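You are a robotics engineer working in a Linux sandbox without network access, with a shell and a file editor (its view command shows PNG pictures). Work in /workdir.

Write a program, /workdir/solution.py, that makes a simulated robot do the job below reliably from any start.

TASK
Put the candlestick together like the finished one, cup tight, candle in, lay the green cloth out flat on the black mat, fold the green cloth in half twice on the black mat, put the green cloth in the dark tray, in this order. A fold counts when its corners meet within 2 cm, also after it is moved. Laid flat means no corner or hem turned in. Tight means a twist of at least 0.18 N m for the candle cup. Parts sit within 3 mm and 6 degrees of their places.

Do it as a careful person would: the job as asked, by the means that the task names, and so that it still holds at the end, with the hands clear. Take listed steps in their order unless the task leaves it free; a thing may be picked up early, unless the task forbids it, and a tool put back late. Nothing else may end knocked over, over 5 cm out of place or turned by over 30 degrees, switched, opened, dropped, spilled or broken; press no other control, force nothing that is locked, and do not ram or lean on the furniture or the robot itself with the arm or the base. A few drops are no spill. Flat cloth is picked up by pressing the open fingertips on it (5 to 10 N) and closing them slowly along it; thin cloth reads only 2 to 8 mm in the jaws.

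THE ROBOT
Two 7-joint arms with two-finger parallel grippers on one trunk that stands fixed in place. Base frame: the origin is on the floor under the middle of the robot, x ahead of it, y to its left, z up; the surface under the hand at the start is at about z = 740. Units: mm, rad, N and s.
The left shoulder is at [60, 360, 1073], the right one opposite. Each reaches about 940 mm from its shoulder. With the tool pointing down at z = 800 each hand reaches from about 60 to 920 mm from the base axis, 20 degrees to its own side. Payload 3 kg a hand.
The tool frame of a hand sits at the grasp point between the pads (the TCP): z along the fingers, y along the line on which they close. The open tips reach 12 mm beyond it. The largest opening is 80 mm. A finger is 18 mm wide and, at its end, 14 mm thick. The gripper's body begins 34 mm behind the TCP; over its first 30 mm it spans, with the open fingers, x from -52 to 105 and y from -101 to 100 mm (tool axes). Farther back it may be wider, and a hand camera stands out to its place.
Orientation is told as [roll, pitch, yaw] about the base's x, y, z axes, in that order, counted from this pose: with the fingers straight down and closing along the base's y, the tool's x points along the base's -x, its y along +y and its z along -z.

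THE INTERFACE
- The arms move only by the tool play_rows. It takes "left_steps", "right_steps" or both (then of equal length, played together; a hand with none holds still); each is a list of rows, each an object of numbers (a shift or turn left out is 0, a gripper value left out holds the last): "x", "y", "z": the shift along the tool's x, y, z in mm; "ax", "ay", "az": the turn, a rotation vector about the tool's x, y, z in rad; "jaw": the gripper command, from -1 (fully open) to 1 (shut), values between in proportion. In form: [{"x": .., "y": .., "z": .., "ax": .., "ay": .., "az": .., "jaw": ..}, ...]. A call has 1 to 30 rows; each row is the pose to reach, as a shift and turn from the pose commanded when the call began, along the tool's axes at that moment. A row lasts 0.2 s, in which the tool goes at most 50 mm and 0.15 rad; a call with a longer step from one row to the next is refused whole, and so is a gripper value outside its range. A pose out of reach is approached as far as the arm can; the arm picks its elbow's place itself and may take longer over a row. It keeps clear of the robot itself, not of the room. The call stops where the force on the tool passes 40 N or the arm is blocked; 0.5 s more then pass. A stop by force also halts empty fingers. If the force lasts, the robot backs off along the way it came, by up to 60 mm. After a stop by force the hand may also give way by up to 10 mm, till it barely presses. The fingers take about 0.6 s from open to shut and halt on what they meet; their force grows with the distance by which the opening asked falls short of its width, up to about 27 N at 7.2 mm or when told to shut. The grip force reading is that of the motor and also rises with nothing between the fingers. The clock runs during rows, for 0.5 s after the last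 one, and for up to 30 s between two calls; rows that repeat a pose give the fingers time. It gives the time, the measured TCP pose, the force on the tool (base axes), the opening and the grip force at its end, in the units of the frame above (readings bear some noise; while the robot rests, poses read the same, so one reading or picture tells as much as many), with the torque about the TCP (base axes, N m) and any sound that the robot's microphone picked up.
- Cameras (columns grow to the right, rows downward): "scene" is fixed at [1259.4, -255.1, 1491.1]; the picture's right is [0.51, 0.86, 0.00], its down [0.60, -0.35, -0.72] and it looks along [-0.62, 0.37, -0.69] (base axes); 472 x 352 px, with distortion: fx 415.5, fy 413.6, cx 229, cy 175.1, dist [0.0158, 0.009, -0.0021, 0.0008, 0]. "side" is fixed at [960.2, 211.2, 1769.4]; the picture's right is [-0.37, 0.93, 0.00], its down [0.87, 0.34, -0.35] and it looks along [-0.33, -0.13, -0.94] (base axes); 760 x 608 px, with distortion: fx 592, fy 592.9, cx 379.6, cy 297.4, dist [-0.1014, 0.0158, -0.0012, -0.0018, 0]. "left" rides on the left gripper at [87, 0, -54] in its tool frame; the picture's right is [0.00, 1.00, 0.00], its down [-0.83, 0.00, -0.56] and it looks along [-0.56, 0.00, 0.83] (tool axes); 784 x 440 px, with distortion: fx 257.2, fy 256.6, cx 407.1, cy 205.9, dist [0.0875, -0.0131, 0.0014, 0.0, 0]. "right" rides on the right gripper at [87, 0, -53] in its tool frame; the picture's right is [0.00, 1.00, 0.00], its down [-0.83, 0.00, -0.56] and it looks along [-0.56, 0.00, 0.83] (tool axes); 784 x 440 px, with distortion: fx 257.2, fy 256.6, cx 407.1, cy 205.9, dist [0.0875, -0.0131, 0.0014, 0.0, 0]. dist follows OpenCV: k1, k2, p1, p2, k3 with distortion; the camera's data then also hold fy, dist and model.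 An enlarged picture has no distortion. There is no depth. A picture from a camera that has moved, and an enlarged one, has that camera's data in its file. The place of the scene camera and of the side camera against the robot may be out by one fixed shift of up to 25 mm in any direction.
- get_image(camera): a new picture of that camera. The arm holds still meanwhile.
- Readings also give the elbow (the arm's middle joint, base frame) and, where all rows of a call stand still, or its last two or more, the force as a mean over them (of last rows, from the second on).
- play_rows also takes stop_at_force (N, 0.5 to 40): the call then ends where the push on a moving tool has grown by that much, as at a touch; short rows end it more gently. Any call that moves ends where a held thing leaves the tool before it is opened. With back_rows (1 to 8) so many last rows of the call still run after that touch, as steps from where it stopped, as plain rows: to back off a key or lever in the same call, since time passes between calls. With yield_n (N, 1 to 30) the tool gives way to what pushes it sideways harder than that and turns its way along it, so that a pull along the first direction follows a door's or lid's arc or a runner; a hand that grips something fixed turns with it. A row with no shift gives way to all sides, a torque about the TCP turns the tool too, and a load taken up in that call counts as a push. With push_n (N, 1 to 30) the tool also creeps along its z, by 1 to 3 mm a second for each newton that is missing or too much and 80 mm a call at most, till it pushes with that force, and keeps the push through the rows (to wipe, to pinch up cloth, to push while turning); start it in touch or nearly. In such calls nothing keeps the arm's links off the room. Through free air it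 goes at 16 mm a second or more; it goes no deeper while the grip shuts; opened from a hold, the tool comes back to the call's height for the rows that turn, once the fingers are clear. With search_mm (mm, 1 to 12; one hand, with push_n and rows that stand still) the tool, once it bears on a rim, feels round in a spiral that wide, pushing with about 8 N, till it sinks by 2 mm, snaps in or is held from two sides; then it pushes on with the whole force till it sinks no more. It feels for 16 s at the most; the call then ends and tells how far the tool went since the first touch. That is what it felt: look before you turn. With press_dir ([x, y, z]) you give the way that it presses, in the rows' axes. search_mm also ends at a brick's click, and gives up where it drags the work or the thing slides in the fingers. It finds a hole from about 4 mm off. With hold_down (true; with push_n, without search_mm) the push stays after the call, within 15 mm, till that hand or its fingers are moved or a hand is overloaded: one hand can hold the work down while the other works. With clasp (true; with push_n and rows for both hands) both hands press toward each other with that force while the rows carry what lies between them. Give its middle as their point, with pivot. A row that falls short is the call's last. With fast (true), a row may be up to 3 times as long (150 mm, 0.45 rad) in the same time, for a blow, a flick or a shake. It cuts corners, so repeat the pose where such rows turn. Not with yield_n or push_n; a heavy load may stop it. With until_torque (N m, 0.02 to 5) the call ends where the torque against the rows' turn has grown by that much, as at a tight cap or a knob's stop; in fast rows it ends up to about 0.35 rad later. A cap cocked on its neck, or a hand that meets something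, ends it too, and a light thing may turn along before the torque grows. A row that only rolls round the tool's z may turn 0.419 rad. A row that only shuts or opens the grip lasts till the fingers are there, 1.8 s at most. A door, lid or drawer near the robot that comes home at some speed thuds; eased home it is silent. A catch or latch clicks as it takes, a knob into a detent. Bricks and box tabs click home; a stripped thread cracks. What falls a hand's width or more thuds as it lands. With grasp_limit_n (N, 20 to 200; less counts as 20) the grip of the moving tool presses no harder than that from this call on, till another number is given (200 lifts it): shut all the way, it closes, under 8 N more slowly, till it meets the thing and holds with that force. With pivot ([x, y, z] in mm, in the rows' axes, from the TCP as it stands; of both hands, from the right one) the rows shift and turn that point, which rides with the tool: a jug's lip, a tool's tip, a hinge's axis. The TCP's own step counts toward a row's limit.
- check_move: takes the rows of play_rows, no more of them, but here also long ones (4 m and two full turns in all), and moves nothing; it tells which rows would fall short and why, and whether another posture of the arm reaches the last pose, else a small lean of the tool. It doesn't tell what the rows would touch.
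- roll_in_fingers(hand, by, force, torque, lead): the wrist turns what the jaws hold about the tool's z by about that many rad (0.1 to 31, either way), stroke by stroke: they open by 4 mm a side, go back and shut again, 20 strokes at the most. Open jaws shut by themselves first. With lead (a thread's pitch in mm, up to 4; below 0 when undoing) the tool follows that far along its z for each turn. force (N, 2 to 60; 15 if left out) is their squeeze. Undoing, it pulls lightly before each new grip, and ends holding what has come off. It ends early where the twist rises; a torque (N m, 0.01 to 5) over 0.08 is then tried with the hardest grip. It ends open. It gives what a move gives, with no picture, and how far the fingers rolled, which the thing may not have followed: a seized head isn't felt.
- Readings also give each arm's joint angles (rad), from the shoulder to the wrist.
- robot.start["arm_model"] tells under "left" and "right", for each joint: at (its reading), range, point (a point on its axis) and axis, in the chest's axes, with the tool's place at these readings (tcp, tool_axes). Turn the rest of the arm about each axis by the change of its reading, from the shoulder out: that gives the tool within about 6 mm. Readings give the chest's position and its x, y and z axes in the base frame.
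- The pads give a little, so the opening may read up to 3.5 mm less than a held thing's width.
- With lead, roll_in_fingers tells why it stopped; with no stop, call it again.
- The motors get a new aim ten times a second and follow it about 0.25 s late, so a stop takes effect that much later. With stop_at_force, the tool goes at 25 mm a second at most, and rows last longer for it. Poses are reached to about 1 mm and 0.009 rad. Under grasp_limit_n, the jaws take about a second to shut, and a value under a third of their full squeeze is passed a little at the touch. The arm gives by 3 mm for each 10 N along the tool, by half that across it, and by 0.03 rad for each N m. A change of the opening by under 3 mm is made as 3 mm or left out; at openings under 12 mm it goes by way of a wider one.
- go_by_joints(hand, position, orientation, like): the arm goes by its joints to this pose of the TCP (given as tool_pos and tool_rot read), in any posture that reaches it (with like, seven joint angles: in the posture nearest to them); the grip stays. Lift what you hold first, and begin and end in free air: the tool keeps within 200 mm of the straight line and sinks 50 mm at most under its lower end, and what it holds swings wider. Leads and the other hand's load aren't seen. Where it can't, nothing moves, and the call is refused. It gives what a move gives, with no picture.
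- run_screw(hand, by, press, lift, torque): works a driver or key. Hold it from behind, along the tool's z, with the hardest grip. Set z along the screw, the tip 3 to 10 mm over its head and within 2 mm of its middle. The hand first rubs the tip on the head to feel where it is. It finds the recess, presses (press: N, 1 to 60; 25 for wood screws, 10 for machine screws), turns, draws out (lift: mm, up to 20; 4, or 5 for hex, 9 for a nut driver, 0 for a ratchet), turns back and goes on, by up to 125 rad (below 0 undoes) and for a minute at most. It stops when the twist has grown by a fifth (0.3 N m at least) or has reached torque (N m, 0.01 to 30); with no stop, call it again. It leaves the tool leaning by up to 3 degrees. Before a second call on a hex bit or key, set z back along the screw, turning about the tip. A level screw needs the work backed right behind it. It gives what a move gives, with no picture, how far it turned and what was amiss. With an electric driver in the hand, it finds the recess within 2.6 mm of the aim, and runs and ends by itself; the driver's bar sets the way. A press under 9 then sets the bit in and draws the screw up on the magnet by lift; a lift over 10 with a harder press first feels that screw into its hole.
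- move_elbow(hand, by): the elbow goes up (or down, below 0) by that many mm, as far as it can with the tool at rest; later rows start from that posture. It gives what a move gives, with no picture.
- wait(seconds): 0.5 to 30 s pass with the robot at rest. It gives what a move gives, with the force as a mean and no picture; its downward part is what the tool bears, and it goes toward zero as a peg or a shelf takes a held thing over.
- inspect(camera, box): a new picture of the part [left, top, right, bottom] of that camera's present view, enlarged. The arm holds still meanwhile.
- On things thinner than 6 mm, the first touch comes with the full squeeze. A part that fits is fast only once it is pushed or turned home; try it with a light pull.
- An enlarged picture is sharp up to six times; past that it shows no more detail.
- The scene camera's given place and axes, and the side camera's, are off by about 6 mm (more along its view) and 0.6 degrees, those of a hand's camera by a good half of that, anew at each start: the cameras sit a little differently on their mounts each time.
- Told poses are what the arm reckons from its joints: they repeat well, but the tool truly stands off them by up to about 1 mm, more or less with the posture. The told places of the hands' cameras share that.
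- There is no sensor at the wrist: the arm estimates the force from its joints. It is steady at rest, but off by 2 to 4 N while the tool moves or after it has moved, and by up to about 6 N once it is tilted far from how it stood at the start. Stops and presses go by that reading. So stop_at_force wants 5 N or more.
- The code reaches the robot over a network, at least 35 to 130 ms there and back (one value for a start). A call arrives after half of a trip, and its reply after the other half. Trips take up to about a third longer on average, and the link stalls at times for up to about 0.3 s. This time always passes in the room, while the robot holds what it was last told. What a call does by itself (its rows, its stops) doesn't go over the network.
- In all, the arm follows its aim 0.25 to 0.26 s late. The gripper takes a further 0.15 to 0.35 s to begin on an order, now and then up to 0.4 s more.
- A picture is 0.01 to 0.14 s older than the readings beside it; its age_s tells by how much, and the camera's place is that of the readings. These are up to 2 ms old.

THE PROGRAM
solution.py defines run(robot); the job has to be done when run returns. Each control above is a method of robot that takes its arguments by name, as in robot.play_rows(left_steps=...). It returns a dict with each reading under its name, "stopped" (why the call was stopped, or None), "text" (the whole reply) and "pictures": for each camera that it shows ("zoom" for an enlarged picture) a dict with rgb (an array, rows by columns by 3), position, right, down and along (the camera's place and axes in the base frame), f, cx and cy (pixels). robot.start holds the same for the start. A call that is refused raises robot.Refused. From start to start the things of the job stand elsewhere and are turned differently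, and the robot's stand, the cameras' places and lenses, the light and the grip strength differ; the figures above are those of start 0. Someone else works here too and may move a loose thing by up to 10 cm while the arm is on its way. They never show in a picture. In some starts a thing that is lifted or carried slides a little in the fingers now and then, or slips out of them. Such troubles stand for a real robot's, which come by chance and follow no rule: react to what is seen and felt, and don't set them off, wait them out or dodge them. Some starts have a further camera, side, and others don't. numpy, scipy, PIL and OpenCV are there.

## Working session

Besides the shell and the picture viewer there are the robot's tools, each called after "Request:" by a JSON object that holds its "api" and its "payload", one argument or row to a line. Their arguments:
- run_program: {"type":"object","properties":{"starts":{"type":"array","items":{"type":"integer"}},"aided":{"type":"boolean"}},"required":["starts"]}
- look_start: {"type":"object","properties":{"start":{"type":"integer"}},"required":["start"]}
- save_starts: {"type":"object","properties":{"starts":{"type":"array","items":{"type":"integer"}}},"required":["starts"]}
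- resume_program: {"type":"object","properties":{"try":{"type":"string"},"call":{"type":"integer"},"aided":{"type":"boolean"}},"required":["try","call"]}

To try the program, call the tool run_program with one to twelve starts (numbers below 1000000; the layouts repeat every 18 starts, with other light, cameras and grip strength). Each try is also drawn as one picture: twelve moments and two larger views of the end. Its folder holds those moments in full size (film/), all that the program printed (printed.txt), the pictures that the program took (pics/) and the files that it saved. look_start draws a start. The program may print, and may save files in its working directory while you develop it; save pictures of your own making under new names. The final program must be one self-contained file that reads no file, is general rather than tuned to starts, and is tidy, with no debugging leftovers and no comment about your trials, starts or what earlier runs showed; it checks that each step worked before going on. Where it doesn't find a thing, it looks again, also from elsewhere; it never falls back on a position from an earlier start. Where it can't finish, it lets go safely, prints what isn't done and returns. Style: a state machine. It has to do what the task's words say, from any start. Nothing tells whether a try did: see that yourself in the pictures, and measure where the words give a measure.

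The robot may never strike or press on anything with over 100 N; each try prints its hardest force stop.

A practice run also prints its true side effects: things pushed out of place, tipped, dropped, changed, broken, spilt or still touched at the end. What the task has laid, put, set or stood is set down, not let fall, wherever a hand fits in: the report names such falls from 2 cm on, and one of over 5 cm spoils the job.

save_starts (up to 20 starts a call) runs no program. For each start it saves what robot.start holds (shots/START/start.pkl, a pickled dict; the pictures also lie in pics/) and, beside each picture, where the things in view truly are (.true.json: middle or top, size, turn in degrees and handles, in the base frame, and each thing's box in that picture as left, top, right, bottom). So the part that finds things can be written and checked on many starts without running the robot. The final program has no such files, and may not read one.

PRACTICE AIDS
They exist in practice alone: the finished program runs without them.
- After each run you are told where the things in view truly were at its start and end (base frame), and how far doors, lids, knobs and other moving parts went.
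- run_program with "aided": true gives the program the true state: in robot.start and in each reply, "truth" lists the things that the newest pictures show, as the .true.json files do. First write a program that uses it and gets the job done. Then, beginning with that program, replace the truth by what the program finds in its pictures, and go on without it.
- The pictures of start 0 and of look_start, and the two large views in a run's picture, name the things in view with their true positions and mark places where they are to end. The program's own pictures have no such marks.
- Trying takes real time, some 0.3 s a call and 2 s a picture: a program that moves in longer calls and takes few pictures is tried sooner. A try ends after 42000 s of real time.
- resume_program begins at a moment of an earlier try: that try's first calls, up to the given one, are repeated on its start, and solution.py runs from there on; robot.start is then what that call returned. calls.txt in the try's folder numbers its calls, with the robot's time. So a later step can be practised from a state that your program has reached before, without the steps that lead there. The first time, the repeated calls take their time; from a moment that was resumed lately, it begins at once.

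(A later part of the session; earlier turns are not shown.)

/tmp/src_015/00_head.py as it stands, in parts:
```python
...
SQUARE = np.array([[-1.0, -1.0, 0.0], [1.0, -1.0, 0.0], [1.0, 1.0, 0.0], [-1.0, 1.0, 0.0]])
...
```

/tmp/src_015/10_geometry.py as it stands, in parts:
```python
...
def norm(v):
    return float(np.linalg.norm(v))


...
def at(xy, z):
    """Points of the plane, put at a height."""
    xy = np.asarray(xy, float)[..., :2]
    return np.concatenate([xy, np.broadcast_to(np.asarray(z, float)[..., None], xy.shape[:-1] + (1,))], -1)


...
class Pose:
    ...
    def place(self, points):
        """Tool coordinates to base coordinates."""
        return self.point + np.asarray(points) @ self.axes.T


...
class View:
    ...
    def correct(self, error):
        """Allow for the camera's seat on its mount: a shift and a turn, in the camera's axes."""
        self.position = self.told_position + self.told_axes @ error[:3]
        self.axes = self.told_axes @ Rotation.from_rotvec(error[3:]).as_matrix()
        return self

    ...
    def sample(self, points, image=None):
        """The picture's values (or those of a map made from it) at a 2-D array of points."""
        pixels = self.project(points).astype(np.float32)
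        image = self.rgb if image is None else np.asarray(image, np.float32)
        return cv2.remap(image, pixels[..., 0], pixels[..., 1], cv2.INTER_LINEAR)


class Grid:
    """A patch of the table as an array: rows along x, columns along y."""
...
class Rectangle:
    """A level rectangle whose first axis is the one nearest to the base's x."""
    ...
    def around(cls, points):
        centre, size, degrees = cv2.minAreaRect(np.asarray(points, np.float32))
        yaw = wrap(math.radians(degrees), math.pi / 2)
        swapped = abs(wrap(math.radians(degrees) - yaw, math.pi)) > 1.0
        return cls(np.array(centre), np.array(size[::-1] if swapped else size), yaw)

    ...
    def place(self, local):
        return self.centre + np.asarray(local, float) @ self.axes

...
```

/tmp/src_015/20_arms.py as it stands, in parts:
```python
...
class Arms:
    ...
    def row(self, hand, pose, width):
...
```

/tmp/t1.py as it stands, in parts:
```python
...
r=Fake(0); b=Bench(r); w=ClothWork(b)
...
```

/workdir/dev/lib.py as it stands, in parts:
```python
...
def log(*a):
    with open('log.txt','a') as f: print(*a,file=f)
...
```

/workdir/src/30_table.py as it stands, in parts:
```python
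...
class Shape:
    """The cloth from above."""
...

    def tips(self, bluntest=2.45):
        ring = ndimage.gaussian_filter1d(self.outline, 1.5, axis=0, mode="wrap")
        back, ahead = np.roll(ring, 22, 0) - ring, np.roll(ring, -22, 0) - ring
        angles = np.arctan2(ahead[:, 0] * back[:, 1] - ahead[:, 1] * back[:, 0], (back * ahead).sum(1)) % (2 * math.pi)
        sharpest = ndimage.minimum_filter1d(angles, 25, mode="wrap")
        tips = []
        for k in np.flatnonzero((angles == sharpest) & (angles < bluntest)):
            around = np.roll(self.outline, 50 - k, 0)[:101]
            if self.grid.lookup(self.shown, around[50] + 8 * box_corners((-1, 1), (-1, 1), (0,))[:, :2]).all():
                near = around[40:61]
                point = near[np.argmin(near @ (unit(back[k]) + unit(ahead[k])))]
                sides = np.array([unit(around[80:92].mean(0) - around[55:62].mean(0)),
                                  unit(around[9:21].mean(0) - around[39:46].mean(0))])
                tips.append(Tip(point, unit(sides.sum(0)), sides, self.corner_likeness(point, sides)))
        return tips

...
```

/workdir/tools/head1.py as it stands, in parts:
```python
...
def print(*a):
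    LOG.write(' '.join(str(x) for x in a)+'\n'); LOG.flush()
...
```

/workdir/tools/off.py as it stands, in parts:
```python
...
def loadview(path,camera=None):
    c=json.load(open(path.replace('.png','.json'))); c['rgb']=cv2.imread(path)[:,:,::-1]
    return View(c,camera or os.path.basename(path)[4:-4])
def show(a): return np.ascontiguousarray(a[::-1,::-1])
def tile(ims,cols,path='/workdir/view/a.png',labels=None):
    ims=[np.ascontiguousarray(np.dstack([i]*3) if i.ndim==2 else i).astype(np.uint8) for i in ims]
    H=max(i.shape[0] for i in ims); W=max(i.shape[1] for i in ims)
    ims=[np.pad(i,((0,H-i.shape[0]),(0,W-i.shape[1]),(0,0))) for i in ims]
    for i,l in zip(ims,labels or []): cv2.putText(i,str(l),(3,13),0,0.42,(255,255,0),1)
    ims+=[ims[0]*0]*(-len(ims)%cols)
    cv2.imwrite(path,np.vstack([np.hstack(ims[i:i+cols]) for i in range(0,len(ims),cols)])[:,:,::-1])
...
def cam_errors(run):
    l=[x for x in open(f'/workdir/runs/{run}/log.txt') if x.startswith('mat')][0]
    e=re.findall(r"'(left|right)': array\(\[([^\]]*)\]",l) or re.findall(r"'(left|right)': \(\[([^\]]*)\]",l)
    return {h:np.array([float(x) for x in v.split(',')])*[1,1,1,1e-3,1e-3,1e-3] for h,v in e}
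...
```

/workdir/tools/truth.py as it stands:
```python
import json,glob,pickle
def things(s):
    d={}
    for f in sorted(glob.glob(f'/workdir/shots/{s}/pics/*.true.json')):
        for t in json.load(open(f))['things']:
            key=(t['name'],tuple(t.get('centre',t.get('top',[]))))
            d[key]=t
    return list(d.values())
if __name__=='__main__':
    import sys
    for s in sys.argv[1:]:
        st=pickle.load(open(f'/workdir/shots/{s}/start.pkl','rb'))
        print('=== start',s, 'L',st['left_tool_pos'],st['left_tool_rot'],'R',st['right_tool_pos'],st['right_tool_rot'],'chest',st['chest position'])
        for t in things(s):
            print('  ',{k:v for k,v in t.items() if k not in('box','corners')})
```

```bash
cd /workdir; cat tools/off.py | head -50; cat tools/dry_cloth5.py; ls runs/016_start0/pics | tail -12; grep -n RECT runs/016_start0/log.txt | head -5
```

```text
# offline helpers: exec the modules
import glob,pickle,json,sys,os
import numpy as np,cv2
sys.path.insert(0,'/workdir/tools')
from truth import things
for f in sorted(glob.glob('/workdir/src/*.py')): exec(compile(open(f).read(),f,'exec'))
np.set_printoptions(suppress=True,precision=2,linewidth=200)
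def start(s): return pickle.load(open(f'/workdir/shots/{s}/start.pkl','rb'))
def loadview(path,camera=None):
    c=json.load(open(path.replace('.png','.json'))); c['rgb']=cv2.imread(path)[:,:,::-1]
    return View(c,camera or os.path.basename(path)[4:-4])
def show(a): return np.ascontiguousarray(a[::-1,::-1])
def tile(ims,cols,path='/workdir/view/a.png',labels=None):
    ims=[np.ascontiguousarray(np.dstack([i]*3) if i.ndim==2 else i).astype(np.uint8) for i in ims]
    H=max(i.shape[0] for i in ims); W=max(i.shape[1] for i in ims)
    ims=[np.pad(i,((0,H-i.shape[0]),(0,W-i.shape[1]),(0,0))) for i in ims]
    for i,l in zip(ims,labels or []): cv2.putText(i,str(l),(3,13),0,0.42,(255,255,0),1)
    ims+=[ims[0]*0]*(-len(ims)%cols)
    cv2.imwrite(path,np.vstack([np.hstack(ims[i:i+cols]) for i in range(0,len(ims),cols)])[:,:,::-1])
import re
def cam_errors(run):
    l=[x for x in open(f'/workdir/runs/{run}/log.txt') if x.startswith('mat')][0]
    e=re.findall(r"'(left|right)': array\(\[([^\]]*)\]",l) or re.findall(r"'(left|right)': \(\[([^\]]*)\]",l)
    return {h:np.array([float(x) for x in v.split(',')])*[1,1,1,1e-3,1e-3,1e-3] for h,v in e}
def cloth_views(run):
    E=cam_errors(run); out=[]
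    zs=[f for f in sorted(glob.glob(f'/workdir/runs/{run}/pics/*zoom.png')) if json.load(open(f.replace('.png','.json')))['position'][2]<1300]
    ls=[x for x in open(f'/workdir/runs/{run}/log.txt') if ' area ' in x]
    for f,l in zip(zs,ls):
        out.append((l.split()[0],loadview(f,'right').correct(E['right']),np.array(eval(l[l.index('[['):l.index(']]')+2])),float(l.split()[-1])))
    return out
def with_hand(v,s,width=80):
    st=start(s%18); h=v.camera; v0=View(st['pictures'][h],h)
    ax=Rotation.from_euler('xyz',st[h+'_tool_rot']).as_matrix()@FINGERS_DOWN
    A=v.told_axes@v0.told_axes.T@ax; p=v.told_position-A@(ax.T@(v0.told_position-st[h+'_tool_pos']))
    v.tool=Pose.from_axes(p,A,0.0)
    for pts in hand_skin(width)[:3]: v.paint(v.hidden,p+pts@A.T)
    m=2*int(v.focal[0]/60)+1; v.hidden=cv2.dilate(v.hidden,np.ones((m,m),np.uint8)); return v
def survey7(s):
    E=cam_errors(f'007_start{s}')
    fs=sorted(glob.glob(f'/workdir/runs/007_start{s}/pics/0[0-3]?_right.png'))[1:]+sorted(glob.glob(f'/workdir/runs/007_start{s}/pics/0[0-3]?_left.png'))[1:]
    vs=[loadview(f) for f in fs]
    return [with_hand(v.correct(E[v.camera]),s) for v in vs]
NAMES={'foot':'candlestick foot','ball':'brass ball','stem':'brass stem','collar':'brass collar','drip pan':'drip pan','cup':'candle cup','candle':'red candle'}
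exec(open('/workdir/tools/fake.py').read())
def fake_shape(rect):
    s=Shape.__new__(Shape); s.grid=Grid(rect.centre-330,rect.centre+330,1.0); s.mask=rect.outside(s.grid.xy)<0; s.shown=np.ones_like(s.mask)
    s.outline=s.grid.outline(s.mask); s.area=float(s.mask.sum()); s.centre=rect.centre; s.stripes=s.mask&((rect.local(s.grid.xy)[...,0]+rect.size[0]/2)%48.7<9.5); return s
class F(Fake):
    def play_rows(s,**k):
        r=super().play_rows(**k)
        for h in HANDS:
            if h+'_steps' in k:
                P=s.P[h]; w=r[h+'_width']; z=hand_points(P,w)[:,2].min()-742; room=b.room_for(h,P,w)
                if V or z<-1 or room<4: print('  ',h[0],P.point.round(),round(P.yaw,2),P.lean,'w',round(w),'low',round(z),'room',round(room))
        return r
V=0
r=F(0); b=Bench(r); c=np.array([760.,90]); b.mat=Rectangle(c,np.array([360.,360]),0); b.tray=Rectangle(c+[-5,310],np.array([225.,225]),0)
o=b.tray.outside(b.grid.xy); b.note_heights(np.where((o<0)&(o>-8),25.0,0.0)); b.top=b.grid.xy[...,0]>560
w=ClothWork(b)
R=lambda x,y,a,bb,t=0.03:fake_shape(Rectangle(np.array([x,y],float),np.array([a,bb],float),t))
def home(h='right'): b.park(*[o for o in HANDS if o!=h]); b.cruise(h,b.overhead(h,c))
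V=int(sys.argv[1])
for i in range(2):
    home(); s=R(745,80,292,292); g,ch=w.pair_up(s,w.pairs(s,s.tips())); w.stretch=lambda *a:262.; t=r.t; w.spread(g,ch); print('spread',w.turn_over,r.t-t)
home(); w.fold_first(R(745,80,292,292)); print('F1')
for side,pin,re in ((1,0,0),(1,1,0),(1,0,1),(0,0,0)):
    w.SIDEWAYS,w.PIN,w.REGRIP=side,pin,re
    home('left'); w.fold_second(R(686,85,146,292)); print('F2',side)
    home('left'); w.stow(R(755,165,146,146) if side else R(686,130,146,146)); print('stow')
w.SIDEWAYS=1; home('left'); w.fetch(R(755,392,146,146)); print('fetch')
home('left'); s=R(755,392,146,146); w.shake_out(s,s.tips()); print('shake')
256_zoom.json
256_zoom.png
278_zoom.json
278_zoom.png
298_zoom.json
298_zoom.png
317_zoom.json
317_zoom.png
334_zoom.json
334_zoom.png
337_zoom.json
337_zoom.png
30:RECT 1 26 [758.8 110.3] [ 90.9 242.8] -0.1 0.768 top 807.0
53:RECT 2 43 [752.5  76.8] [315.9 155.6] 0.68 0.61 top 777.0
81:RECT 3 63 [783.5  77.6] [231.7 301.1] 0.12 0.846 top 771.0
108:RECT 4 82 [754.3  69.1] [296.2 297.9] -0.03 0.967 top 757.0
133:RECT 5 100 [687.   84.1] [150.8 302.6] -0.0 0.974 top 756.0
```

```bash
cd /workdir; cat >> tools/off.py <<'E'
def looks(run):
    """(label, view, truth corners, lies_open) for each logged cloth look, found by call number"""
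    E=cam_errors(run); out=[]; L=open(f'/workdir/runs/{run}/log.txt').read().split('\n')
    for i,l in enumerate(L):
        if l.startswith('RECT') and '[[' in L[i-1]:
            n=int(l.split()[2]); p=L[i-1]; call=[x for x in L[:i] if x.startswith(f'  #{n} ')][0]; h='left' if "'left'" in call else 'right'
            f=glob.glob(f'/workdir/runs/{run}/pics/{n:03d}_*.png')
            if f: out.append((p.split()[0],loadview(f[0],h).correct(E[h]),np.array(eval(p[p.index('[['):p.index(']]')+2])),float(p.split()[-1])))
    return out
E
python - <<'E'
s=open('/workdir/src/30_table.py').read()
s=s.replace('''    def tips(self, bluntest=2.45):''','''    def corner_gaps(self):
        """For each corner of a four-sided shape: where its two hems would meet, and how far the cloth stays short of it."""
        frame, found = Rectangle.around(self.outline), []
        local = frame.local(self.outline)
        for signs in SQUARE[:, :2]:
            inset = frame.size / 2 - local * signs
            hems = []
            for along, across in (inset.T, inset.T[::-1]):
                on_hem = (along > 35.0) & (along < 110.0) & (across < 35.0)
                hems.append(np.polyfit(along[on_hem], across[on_hem], 1) if on_hem.sum() > 10 else np.zeros(2))
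            (slope, start), (other_slope, other_start) = hems
            meeting = np.linalg.solve([[-slope, 1.0], [1.0, -other_slope]], [start, other_start])
            found.append((frame.place((frame.size / 2 - meeting) * signs), (inset - meeting).sum(1).min() / math.sqrt(2)))
        return found

    def tips(self, bluntest=2.45):''')
open('/workdir/src/30_table.py','w').write(s)
E
cat > /tmp/gaps.py <<'E'
exec(open('/workdir/tools/off.py').read())
np.set_printoptions(precision=0)
ims=[];labs=[]
for k in range(12):
    for lab,v,c,lo in looks(f'016_start{k}'):
        if lo<0.93: continue
        s=Shape(v,746.,c[:,:2].mean(0)); r=Rectangle.around(s.outline); g=s.corner_gaps(); row=[]
        for p,gap in g:
            i=np.argmin(np.linalg.norm(c[:,:2]-p,axis=1)); d=norm(c[i,:2]-p); row.append(f'{gap:3.0f}/{d:3.0f}/z{c[i,2]-742:<3.0f}')
            if gap>6 or d>14:
                gr=Grid(p-45,p+45,0.6); ims.append(show(v.sample(at(gr.xy,746.)))); labs.append(f'{k} g{gap:.0f} d{d:.0f} z{c[i,2]-742:.0f}')
        print(k,lab[:4],lo,round(s.area/292**2,3),r.size,' '.join(row))
tile(ims[:60],10,labels=labs)
E
timeout 500 python /tmp/gaps.py
```

```text
0 towa 0.98 0.692 [232. 301.]   3/ 68/z1    15/ 52/z1     9/ 38/z1     0/ 43/z9  
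2 away 0.99 0.747 [239. 304.]  -7/ 29/z6     0/ 81/z13    2/ 47/z1     8/ 12/z15 
4 towa 0.97 0.888 [297. 298.]   8/ 52/z1     7/ 22/z1    28/ 64/z1     2/ 71/z12 
5 towa 0.94 0.755 [245. 298.]   2/ 52/z1    -3/ 22/z1    -2/ 26/z1     1/ 35/z1  
5 towa 0.97 0.368 [149. 298.]   5/113/z5     1/136/z5    27/ 36/z6     8/ 90/z1  
10 away 0.99 0.742 [244. 305.]   2/ 21/z9     2/110/z6     1/ 63/z1    13/ 49/z-1 
```

View /workdir/view/a.png

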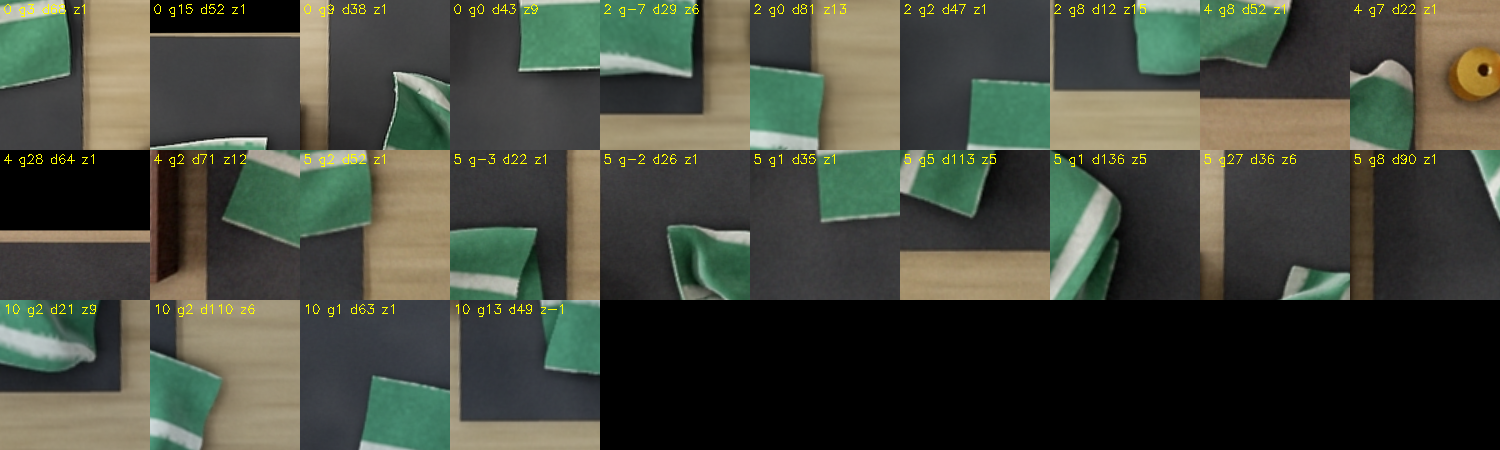

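```bash
cd /workdir; wc -l src/*.py dev/*.py tools/*.py; cat tools/build.py
```

```text
    39 src/00_head.py
   290 src/10_geometry.py
   189 src/20_arms.py
   280 src/30_table.py
   201 src/40_parts.py
   205 src/50_bench.py
   481 src/60_candlestick.py
   426 src/70_cloth.py
   105 dev/bench1.py
   138 dev/cloth1.py
    26 dev/cloth2.py
    39 dev/cloth3.py
    50 dev/dbg.py
    30 dev/lib.py
    35 dev/pinch1.py
    40 dev/r1.py
    18 dev/r2.py
    23 dev/r3.py
    10 dev/r4.py
    43 dev/res.py
     1 dev/states.py
    38 dev/stick1.py
    35 dev/stick2.py
    15 tools/build.py
    25 tools/cam.py
     4 tools/dry_cloth2.py
    17 tools/dry_cloth4.py
    28 tools/dry_cloth5.py
    14 tools/dry_grasps.py
    11 tools/dry_stick.py
    36 tools/fake.py
    68 tools/fake2.py
    62 tools/fake3.py
    14 tools/grasps.py
    36 tools/head0.py
    76 tools/head1.py
    22 tools/hems.py
    10 tools/lg.py
    17 tools/mont.py
    53 tools/off.py
     8 tools/pick.py
    20 tools/reach.py
    16 tools/sel.py
    19 tools/seq.py
     8 tools/snaps.py
    10 tools/states.py
     8 tools/tops.py
    15 tools/truth.py
  3354 total
import sys,glob
parts=sorted(glob.glob('/workdir/src/*.py'))+[f'/workdir/dev/{a}.py' for a in sys.argv[1:]]
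s=''.join(open(p).read().rstrip('\n')+'\n\n\n' for p in parts).rstrip('\n')+'\n'
compile(s,'solution.py','exec')
open('/workdir/solution.py','w').write(s); print(len(s.split('\n')),'lines')

import symtable,builtins
_src=open('/workdir/solution.py').read(); _t=symtable.symtable(_src,'s','exec')
_top={s.get_name() for s in _t.get_symbols() if s.is_assigned() or s.is_imported() or s.is_namespace()}|set(dir(builtins))
def _walk(t):
    for s in t.get_symbols():
        if s.is_referenced() and s.is_global() and s.get_name() not in _top: print('UNDEFINED',s.get_name(),'in',t.get_name())
    for c in t.get_children(): _walk(c)
_walk(_t)
if 'run' not in _top: print('NO run')
```

```bash
cd /workdir; cat src/70_cloth.py
```

```text
# ---------------------------------------------------------------------------------------------------------------
# The cloth
# ---------------------------------------------------------------------------------------------------------------

@dataclass
class Grip:
    """Where a hand pinches: one fingertip on the cloth, the other just outside its edge."""
    pose: Pose
    inward: np.ndarray
    opening: float
    cost: float


class ClothWork:
    """Spreads, folds and puts away the cloth, judging each step by a picture from above."""

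    OPENING = 44.0
    OUTSIDE = 5.0  # from the outer fingertip to the cloth's edge
    INSET = 14.0  # from the middle of the fingers to the hem beside them
    PRESS = 7.0
    TUCK = 48.0  # a pinch at an edge takes up this much of the cloth
    FOLD_OPENING = 50.0
    STOW_OPENING = 54.0
    PIN = False

    def __init__(self, bench):
        self.bench, self.arms = bench, bench.arms
        self.let_go = []  # (place, corner likeness) of what the hands held last
        self.missed = []  # grips that closed on nothing
        self.areas = []
        self.turn_over = False  # whether the cloth has to be turned over before it is laid out again

    def look(self, hand="right", middle=None, size=430.0):
        """The cloth from above, enlarged if it lies where it is expected."""
        bench = self.bench
        middle = bench.mat.centre if middle is None else middle
        z = bench.mat_z + 4.0
        bench.park(*(other for other in HANDS if other != hand))
        bench.cruise(hand, bench.overhead(hand, middle - [15.0, 0.0]), width=80.0)
        shape = Shape(self.arms.zoom(hand, at(middle, z) + size / 2 * SQUARE), z, middle)
        if not shape.whole:
            bench.cruise(hand, bench.overhead(hand, (middle + shape.centre) / 2 - [25.0, 0.0], 470.0))
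            shape = Shape(self.arms.look(hand), z, shape.centre)
        return shape

    # Pinching ----------------------------------------------------------------------------------------------------

    def grips_at(self, hand, middle, inward, opening):
        """The ways in which a hand can close along a direction at a place."""
        bench, grips = self.bench, []
        tips = middle + np.outer([-1, 1], inward) * (opening / 2 + 7.0)
        if not bench.grid.lookup(bench.top, tips, False).all():
            return grips
        for yaw in wrap(angle_of(inward) - math.pi / 2) + math.pi * np.arange(-2, 3):
            outward = way(yaw) * math.copysign(1.0, way(yaw) @ way(heading(hand, middle)))
            for tilt in np.arange(0.0, 0.55, 0.05):
                pose = Pose(at(middle, bench.mat_z + TIP), yaw, tilt * outward)
                if yaw_allowed(hand, pose) and reach_left(hand, pose) > 5.0:
                    pose = bench.resting(pose, opening, bench.mat_z)
                    if all(bench.room_for(hand, pose, width) >= 5.0 for width in (opening, opening / 2, 0.0)):
                        again = sum(norm(old.pose.point - pose.point) < 35.0 and old.inward @ inward > 0.9
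                                    for old in self.missed)
                        grips.append(Grip(pose, inward, opening, tilt + 0.5 * again))
                    break
        return grips

    def grips_on(self, hand, shape, tip):
        """Pinches at a tip.  They close along the threads, for a fold across them can leave a kink."""
        start = tip.point + self.INSET * math.sqrt(2) * tip.inward
        opening = self.OPENING + min(16.0, 8.0 * sum(norm(old.pose.point[:2] - start) < 40.0 for old in self.missed))
        grips = []
        for angle in shape.weave(start) + math.pi / 2 * np.arange(4):
            inward = way(angle)
            if inward @ tip.inward > 0.4:
                edge = next((d for d in range(1, 36) if not shape.covers(start - d * inward)), 36)
                middle = start + (opening / 2 - edge - self.OUTSIDE) * inward
                if shape.covers(middle + (opening / 2 + 5.0) * inward):
                    grips += self.grips_at(hand, middle, inward, opening)
        return grips

    def approach(self, grips):
        """The way to the grips: one hand after the other at cruising height, then down together."""
        above = {hand: self.bench.aloft(hand, grip.pose.point, grip.pose.yaw) for hand, grip in grips.items()}
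        down = {hand: [grip.pose.moved(UP * 80.0), grip.pose.moved(UP * 14.0)] for hand, grip in grips.items()}
        return above, down

    def can_reach(self, grips, then=()):
        above, down = self.approach(grips)
        arms, bench = self.arms, self.bench
        if len(grips) == 2:
            turned = bench.parking("left", above["left"].yaw)
            paths = {"left": [arms.aim["left"], turned, above["left"]], "right": [above["right"]] * 3}
        elif "left" in grips:
            paths = {"left": [arms.aim["left"], above["left"]], "right": [bench.parking("right")] * 2}
            down["right"] = [bench.parking("right")] * 2
        else:
            paths = {"right": [above["right"]]}
        return arms.can_follow({hand: path + down[hand] + [poses[hand] for poses in then]
                                for hand, path in paths.items()})

    def pinch(self, grips, pin=False):
        arms, bench = self.arms, self.bench
        above, down = self.approach(grips)
        if "right" not in grips:
            bench.park("right")
        for hand in sorted(grips, reverse=True):
            bench.cruise(hand, above[hand], width=grips[hand].opening)
        if arms.follow(down) or arms.fell_short:
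            raise Setback("the way down to the cloth was blocked")
        self.close_on(grips, pin)

    def close_on(self, grips, pin=False):
        """Press the open fingertips on the cloth, close them slowly along it and lift a little.

        With pin, the inner fingertip stays where it is, so that it does not shift one layer on another."""
        arms = self.arms
        arms.follow({hand: [grip.pose.moved(UP * 5.0)] for hand, grip in grips.items()}, step=10.0)
        shares = [0.0] * 4 + ([0.1, 0.2, 0.3, 0.4, 0.5, 0.6, 0.7, 1.0, 1.0, 1.0] if pin else [0.25, 0.5, 1.0])
        arms.play({hand: [arms.aim[hand].moved(at(pin * share * grip.opening / 2 * grip.inward, 0.0)) for share in shares]
                   for hand, grip in grips.items()},
                  {hand: [(1 - share) * grip.opening for share in shares] for hand, grip in grips.items()},
                  push_n=self.PRESS, grasp_limit_n=200.0)
        arms.jaws(0.0, *grips)
        arms.follow({hand: [arms.aim[hand].moved(UP * 25.0)] for hand in grips}, step=13.0)
        empty = [grip for hand, grip in grips.items() if not self.holds(hand)]
        if empty:
            self.missed += empty
            self.release(grips)
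            raise Setback("the fingers closed on nothing")
        self.missed = []

    def holds(self, hand):
        return 0.4 < self.arms.width(hand) < 25.0

    def release(self, hands, z=None, hover=4.0, widest=56.0, stroke=(0.0, 0.0, 8.0)):
        """Set down what the hands hold, open them as far as there is room, stroke away and lift them off."""
        arms, bench = self.arms, self.bench
        z = bench.mat_z if z is None else z
        low = {hand: bench.resting(arms.aim[hand], widest, z, hover) for hand in hands}
        opening = next((width for width in np.arange(widest, 16.0, -8.0)
                        if all(bench.room_for(hand, pose, width) >= 5.0 for hand, pose in low.items())), 16.0)
        arms.follow({hand: [pose] for hand, pose in low.items()}, step=12.0)
        arms.jaws(opening, *hands)
        ends = {hand: self.reaching(hand, pose.point + stroke, pose.yaw) for hand, pose in low.items()}
        ends = {hand: end.at_height(max(end.point[2], bench.resting(end, opening, z, hover).point[2]))
                for hand, end in ends.items()}
        arms.follow({hand: [end, end.moved(UP * 12.0), end.moved(UP * 50.0)] for hand, end in ends.items()}, step=15.0)
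        bench.rise(*hands)

    def carry(self, paths, step=30.0):
        stopped = self.arms.follow(paths, step=step)
        if not all(self.holds(hand) for hand in paths):
            raise Setback("the cloth slipped out of the fingers")
        if stopped:
            stopped = self.arms.follow({hand: path[-1:] for hand, path in paths.items()}, step=step)
        if stopped or not all(self.holds(hand) for hand in paths):
            raise Setback("the hands were stopped while they carried the cloth")

    def reaching(self, hand, point, yaw):
        """The pose nearest to upright at a point, or as near to the point as the arm gets."""
        point = np.array(point, float)
        while (pose := within_reach(hand, point, yaw, most=0.95)) is None:
            point[0] -= 4.0
        return pose

    # Spreading ---------------------------------------------------------------------------------------------------

    def trail(self, hand):
        """Let the cloth hang from one hand, then draw it across the mat so that its lowest corner trails."""
        bench, here = self.bench, self.arms.aim[hand]
        ends = {"left": [(-175, -150), (65, 105)], "right": [(-165, 175), (25, -125)]}[hand]
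        start, end = bench.mat.centre + np.array(ends, float)
        low, high = np.array(YAW_RANGE[hand]) + sorted((heading(hand, start), heading(hand, end)), reverse=True)
        yaw = float(np.clip(here.yaw, low, high))
        way_points = [at(here.point, bench.mat_z + 220.0), at(start, bench.mat_z + 400.0)]
        self.carry({hand: [self.reaching(hand, point, yaw) for point in way_points]}, 44.0)
        way_points = [at(start + 0.25 * (end - start), bench.mat_z + 340.0), at(end, bench.mat_z + 40.0)]
        self.carry({hand: [self.reaching(hand, point, yaw) for point in way_points]})
        self.release([hand], hover=10.0)
        return end

    def shake_out(self, shape, tips):
        """With one hand, from a true corner if one shows, else from the tip that hung lowest."""
        origin = self.let_go[0][0] if self.let_go else shape.centre
        reach = max(norm(tip.point - origin) for tip in tips)
        choices = [(grip.cost - 1.5 * max(tip.likeness - 0.4, 0) - norm(tip.point - origin) / reach
                    + (0.3 if hand == "right" else 0.0) + 0.02 * abs(grip.pose.yaw - self.arms.aim[hand].yaw),
                    hand, grip, tip) for tip in tips for hand in HANDS for grip in self.grips_on(hand, shape, tip)]
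        depth = ndimage.distance_transform_edt(shape.mask & (self.bench.mat.outside(shape.grid.xy) < 0))
        middle = shape.grid.xy[np.unravel_index(np.argmax(depth), depth.shape)]
        choices += [(0.2 + grip.cost, hand, grip, Tip(middle, way(0.0), np.eye(2), 0.0)) for hand in HANDS for turn in (0, 1)
                    for grip in self.grips_at(hand, middle, way(shape.weave(middle) + turn * math.pi / 2), 64.0)]
        for _, hand, grip, tip in sorted(choices, key=lambda choice: choice[0])[:10]:
            if self.can_reach({hand: grip}):
                self.pinch({hand: grip})
                self.let_go = [(self.trail(hand), tip.likeness)]
                return
        raise Setback("no part of the cloth can be pinched")

    def line(self, x, height, span, yaws):
        """Both hands side by side over the mat."""
        middle = self.bench.mat.centre[1] - 12.0 + max(0.0, span - 290.0) / 4
        poses = {hand: self.reaching(hand, (x, middle + side * span / 2, self.bench.mat_z + height), yaws[hand])
                 for hand, side in zip(HANDS, (1, -1))}
        x = min(pose.point[0] for pose in poses.values())
        return {hand: self.reaching(hand, (x, *pose.point[1:]), pose.yaw) for hand, pose in poses.items()}

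    def carry_both(self, lines, step=30.0):
        self.carry({hand: [poses[hand] for poses in lines] for hand in HANDS}, step)

    def hanging(self, grips):
        """The yaws and the span with which both hands first hold up the cloth."""
        across = (grips["left"].pose.point - grips["right"].pose.point)[:2]
        turn = wrap(math.pi / 2 - angle_of(across))
        return {hand: grip.pose.yaw + turn for hand, grip in grips.items()}, norm(across) - 8.0

    def pair_up(self, shape, pairs):
        """Grips for both hands on the best pair of tips that they can take together; the pairs come with a cost."""
        options = functools.cache(lambda hand, k: self.grips_on(hand, shape, tips[k]))
        tips = [tip for _, left, right in pairs for tip in (left, right)]
        number = {id(tip): k for k, tip in enumerate(tips)}
        choices = []
        for cost, left, right in sorted(pairs, key=lambda pair: pair[0])[:14]:
            across = unit(left.point - right.point)
            for both in itertools.product(options("left", number[id(left)]), options("right", number[id(right)])):
                askew = sum(0.15 * abs(grip.inward @ across) - 0.05 * side * grip.pose.axes[:2, 0] @ across
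                            for grip, side in zip(both, (1, -1)))
                choices.append((cost + askew + both[0].cost + both[1].cost, dict(zip(HANDS, both)), (left, right)))
        asked = 0
        for _, grips, chosen in sorted(choices, key=lambda choice: choice[0]):
            yaws, span = self.hanging(grips)
            lines = [self.line(self.bench.mat.centre[0] + x, 330.0, span, yaws) for x in (-150.0, 60.0)]
            opening = max(grip.opening for grip in grips.values())
            if (all(yaw_allowed(hand, pose) for poses in lines for hand, pose in poses.items())
                    and gap_between_hands({hand: grip.pose for hand, grip in grips.items()}, opening) > 18.0
                    and gap_between_hands(lines[0], 0.0) > 18.0):
                if self.can_reach(grips, lines[:1]):
                    return grips, chosen
                asked += 1
                if asked > 10:
                    break
        return None, None

    def stretch(self, x, most, yaws):
        """Move the hands apart till the cloth between them is taut.  Tells the span that leaves it just slack."""
        arms = self.arms

        def span():
            return arms.pose("left").point[1] - arms.pose("right").point[1]

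        before = span()
        for _ in range(2):
            stopped = arms.follow({hand: [pose] for hand, pose in self.line(x, 330.0, most, yaws).items()},
                                  step=5.0, stop_at_force=5.0)
            if not all(self.holds(hand) for hand in HANDS):
                raise Setback("the cloth slipped out of the fingers")
            if not stopped or span() > min(before + 8.0, CLOTH_SIDE - 2 * self.INSET - 10.0):
                break
        return span() - 6.0 * bool(stopped)

    @property
    def before_table(self):
        return self.bench.mat.corners()[:, 0].min() - 80.0

    def spread(self, grips, tips):
        """Hold the cloth up with both hands, stretch it and lay it down.

        Two corners of one hem are laid down toward the robot, which leaves the cloth flat.  Anything else is drawn
        in over the table's edge, which strokes out the corners that hang free and leaves them within reach."""
        arms, bench = self.arms, self.bench
        middle, out = bench.mat.centre[0], self.before_table
        self.pinch(grips)
        yaws, span = self.hanging(grips)
        lifted = {hand: self.reaching(hand, at(grip.pose.point, bench.mat_z + 170.0), grip.pose.yaw)
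                  for hand, grip in grips.items()}
        self.carry_both([lifted, self.line(middle - 100.0, 330.0, span, yaws)], 40.0)
        span = self.stretch(middle - 100.0, CLOTH_SIDE + 50.0, yaws)
        hem = min(tip.likeness for tip in tips) > 0.45 and abs(span - (CLOTH_SIDE - 2 * self.INSET)) < 20.0
        self.turn_over = hem and not self.turn_over
        near = bench.mat.corners()[[0, 3], 0].max() + 14.0
        if self.turn_over:
            end = near + self.TUCK
            self.carry_both([self.line(end + 295.0, 290.0, span, yaws)], 30.0)
            stops = ((265, 245), (205, 205), (50, 62), (0, 24))
            self.carry_both([self.line(end + x, height, span, yaws) for x, height in stops], 35.0)
            self.release(HANDS, widest=40.0, hover=5.0, stroke=(-45.0, 0.0, 2.0))
        else:
            end = near + CLOTH_SIDE - self.TUCK + 22.0
            self.carry_both([self.line(out, 330.0, span, yaws)], 30.0)
            stops = ((out, 120), (out + 90, 80), (end - 40, 40), (end, 26))
            self.carry_both([self.line(x, height, span, yaws) for x, height in stops], 35.0)
            self.release(HANDS, widest=32.0, hover=6.0, stroke=(45.0, 0.0, 2.0))
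        self.let_go = [(arms.aim[hand].point[:2], tip.likeness) for hand, tip in zip(HANDS, tips)]

    def lies_flat(self, shape):
        """A full square with all four corners out, inside the mat."""
        square = Rectangle.around(shape.outline)
        tips = [tip.point for tip in shape.tips()]
        return (np.all(np.abs(square.size - CLOTH_SIDE) < 16.0) and shape.area > 0.955 * CLOTH_SIDE ** 2
                and all(min(norm(tip - corner) for tip in tips) < 16.0 for corner in square.corners())
                and self.bench.mat.outside(shape.outline).max() < 2.0)

    def pairs(self, shape, tips):
        """Pairs of places to hold the cloth up by, with their costs: the best are the two ends of one hem."""
        def worth(tip):
            return max([tip.likeness] + [0.75 * was for place, was in self.let_go if norm(place - tip.point) < 50.0])

        def along_side(tip, other):
            return float((tip.sides @ unit(other.point - tip.point)).max() > 0.95) * min(1.0, worth(tip) + 0.3)

        couples = [(-worth(one) - worth(other), one, other) for one, other in itertools.combinations(tips, 2)]
        couples += [(-1.2 * tip.likeness, tip, end) for tip in tips if tip.likeness > 0.6 for end in shape.hem_ends(tip)]
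        pairs = []
        for cost, one, other in couples:
            length = norm(one.point - other.point)
            cost += max(0.0, CLOTH_SIDE - length) / 250.0 + 0.8 * (length > CLOTH_SIDE + 35.0)
            cost -= 0.25 * (along_side(one, other) + along_side(other, one))
            for left, right in ((one, other), (other, one)):
                across = unit(left.point - right.point)
                if length > 150.0 and across[1] > -0.25:
                    pairs.append((cost + 0.15 * (1 - across[1]), left, right))
        return pairs

    def open_further(self, shape):
        """One step toward a flat cloth."""
        tips = shape.tips()
        share = shape.area / CLOTH_SIDE ** 2
        self.areas.append(share)
        stalled = len(self.areas) > 3 and max(self.areas[-3:]) < min(0.75, max(self.areas[:-3]) + 0.03)
        if share > 0.27 and not stalled:
            grips, chosen = self.pair_up(shape, self.pairs(shape, tips))
            if grips:
                return self.spread(grips, chosen)
        self.areas, self.turn_over = [], False
        self.shake_out(shape, tips)

    def put_down(self):
        """After a setback: whatever a hand still holds is laid on the mat."""
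        holding = [hand for hand in HANDS if self.holds(hand)]
        high = [hand for hand in holding if self.arms.aim[hand].point[2] > self.bench.mat_z + 70.0]
        if len(holding) == 1 and high:
            self.bench.park(*(hand for hand in HANDS if hand not in holding))
            self.let_go = [(self.trail(holding[0]), 0.0)]
        elif holding:
            self.release(holding, hover=15.0)

    # Folding -----------------------------------------------------------------------------------------------------

    def draw_in(self, yaws, places, end):
        """Lift the cloth by its middle line, so that its halves hang together, and draw it in over the table's edge."""
        bench, out = self.bench, self.before_table
        self.carry({hand: [self.reaching(hand, at(self.arms.aim[hand].point, bench.mat_z + 185.0), self.arms.aim[hand].yaw)]
                    for hand in yaws}, 25.0)
        for stops, step in ((((out, 185),), 30.0), (((out, 75), (out + 90, 55), (end, 30)), 20.0)):
            self.carry({hand: [self.reaching(hand, (x, places[hand], bench.mat_z + height), yaws[hand])
                               for x, height in stops] for hand in yaws}, step)

    def fold_first(self, shape):
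        """Both hands take the middles of the side hems."""
        near_right, far_right, far_left, near_left = shape.corners()
        middles = {"left": (near_left + far_left) / 2, "right": (near_right + far_right) / 2}
        across = unit(middles["left"] - middles["right"])
        options = []
        for hand, side in zip(HANDS, (1, -1)):
            edge = next(d for d in range(-25, 100) if shape.covers(middles[hand] - side * d * across))
            middle = middles[hand] - side * (edge + 16.0) * across
            options.append(sorted(self.grips_at(hand, middle, left_of(across), self.FOLD_OPENING),
                                  key=lambda grip: abs(grip.pose.yaw + side * math.pi / 2)))
        for both in itertools.product(*options):
            grips = dict(zip(HANDS, both))
            if self.can_reach(grips):
                self.pinch(grips)
                yaws, span = self.hanging(grips)
                x, y = self.bench.mat.centre - [22.0, 5.0]
                self.draw_in(yaws, {"left": y + span / 2 + 4.0, "right": y - span / 2 - 4.0}, x)
                return self.release(HANDS, hover=15.0, widest=32.0, stroke=(25.0, 0.0, 8.0))
        raise Setback("the side hems cannot be pinched")

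    def left_grip(self, middle, inward, opening):
        grips = self.grips_at("left", middle, inward, opening)
        for grip in sorted(grips, key=lambda grip: grip.cost + abs(grip.pose.yaw)):
            if self.can_reach({"left": grip}):
                return grip
        raise Setback("the folded cloth cannot be pinched")

    def take_strip(self, shape):
        """Take both layers of the strip in its middle.  Tells the yaw at which the strip runs along y.

        There the fingers would raise the upper layer alone, so they first raise a ridge where the layers are joined."""
        arms = self.arms
        _, right, left, _ = shape.corners()
        along = unit(left - right)
        edge = self.left_grip((left + right) / 2 + 16.0 * left_of(along), along, self.FOLD_OPENING)
        middle = Grip(edge.pose.moved(at((CLOTH_SIDE / 4 - 16.0) * left_of(along), 0.0)), along, self.OPENING, 0.0)
        self.pinch({"left": edge})
        arms.move("left", edge.pose.moved(UP * 6.0), step=10.0)
        arms.jaws(middle.opening, "left")
        arms.move("left", edge.pose.moved(UP * 16.0), middle.pose.moved(UP * 16.0), step=20.0)
        self.close_on({"left": middle})
        return middle.pose.yaw - angle_of(along) + math.pi / 2

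    def fold_second(self, shape):
        """The left hand draws the strip in like the first fold, then round to the left, so that this fold faces the tray."""
        bench, radius = self.bench, 110.0
        yaw = self.take_strip(shape)
        turn = np.array([bench.tray.centre[0] - 5.0 - radius, bench.mat.centre[1] + 25.0])
        self.draw_in({"left": yaw - math.pi / 2}, {"left": turn[1] - radius}, turn[0])
        curve = [Pose(at(turn + radius * way(angle), bench.mat_z + 30.0), yaw + angle)
                 for angle in np.linspace(-math.pi / 2, 0.0, 7)[1:]]
        self.carry({"left": curve + [curve[-1].moved([0.0, 95.0, -2.0])]}, 16.0)
        self.release(["left"], hover=16.0, widest=32.0, stroke=(0.0, 15.0, 10.0))

    def stow(self, shape):
        """The left hand takes the packet by its last fold and draws it over the rim into the tray."""
        bench, tray = self.bench, self.bench.tray
        _, _, far, near = shape.corners()
        inward = left_of(unit(near - far))
        grip = self.left_grip((far + near) / 2 + (self.STOW_OPENING / 2 - self.OUTSIDE) * inward, inward, self.STOW_OPENING)
        self.pinch({"left": grip}, pin=self.PIN)
        yaw = grip.pose.yaw + wrap(angle_of(-tray.axes[1]) - angle_of(inward))
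        rim = -tray.size[1] / 2
        end = rim + 30.0 + CLOTH_SIDE / 2 - self.TUCK
        for stops in (((rim - 25.0, 62.0), (rim + 45.0, 62.0)), ((end - 20.0, 45.0), (end, 34.0))):
            self.carry({"left": [self.reaching("left", at(tray.place([0.0, along]), bench.mat_z + height), yaw)
                                 for along, height in stops]}, 15.0)
        self.release(["left"], z=bench.table_z + TRAY_FLOOR, hover=16.0, widest=24.0, stroke=at(20.0 * tray.axes[1], 10.0))
```

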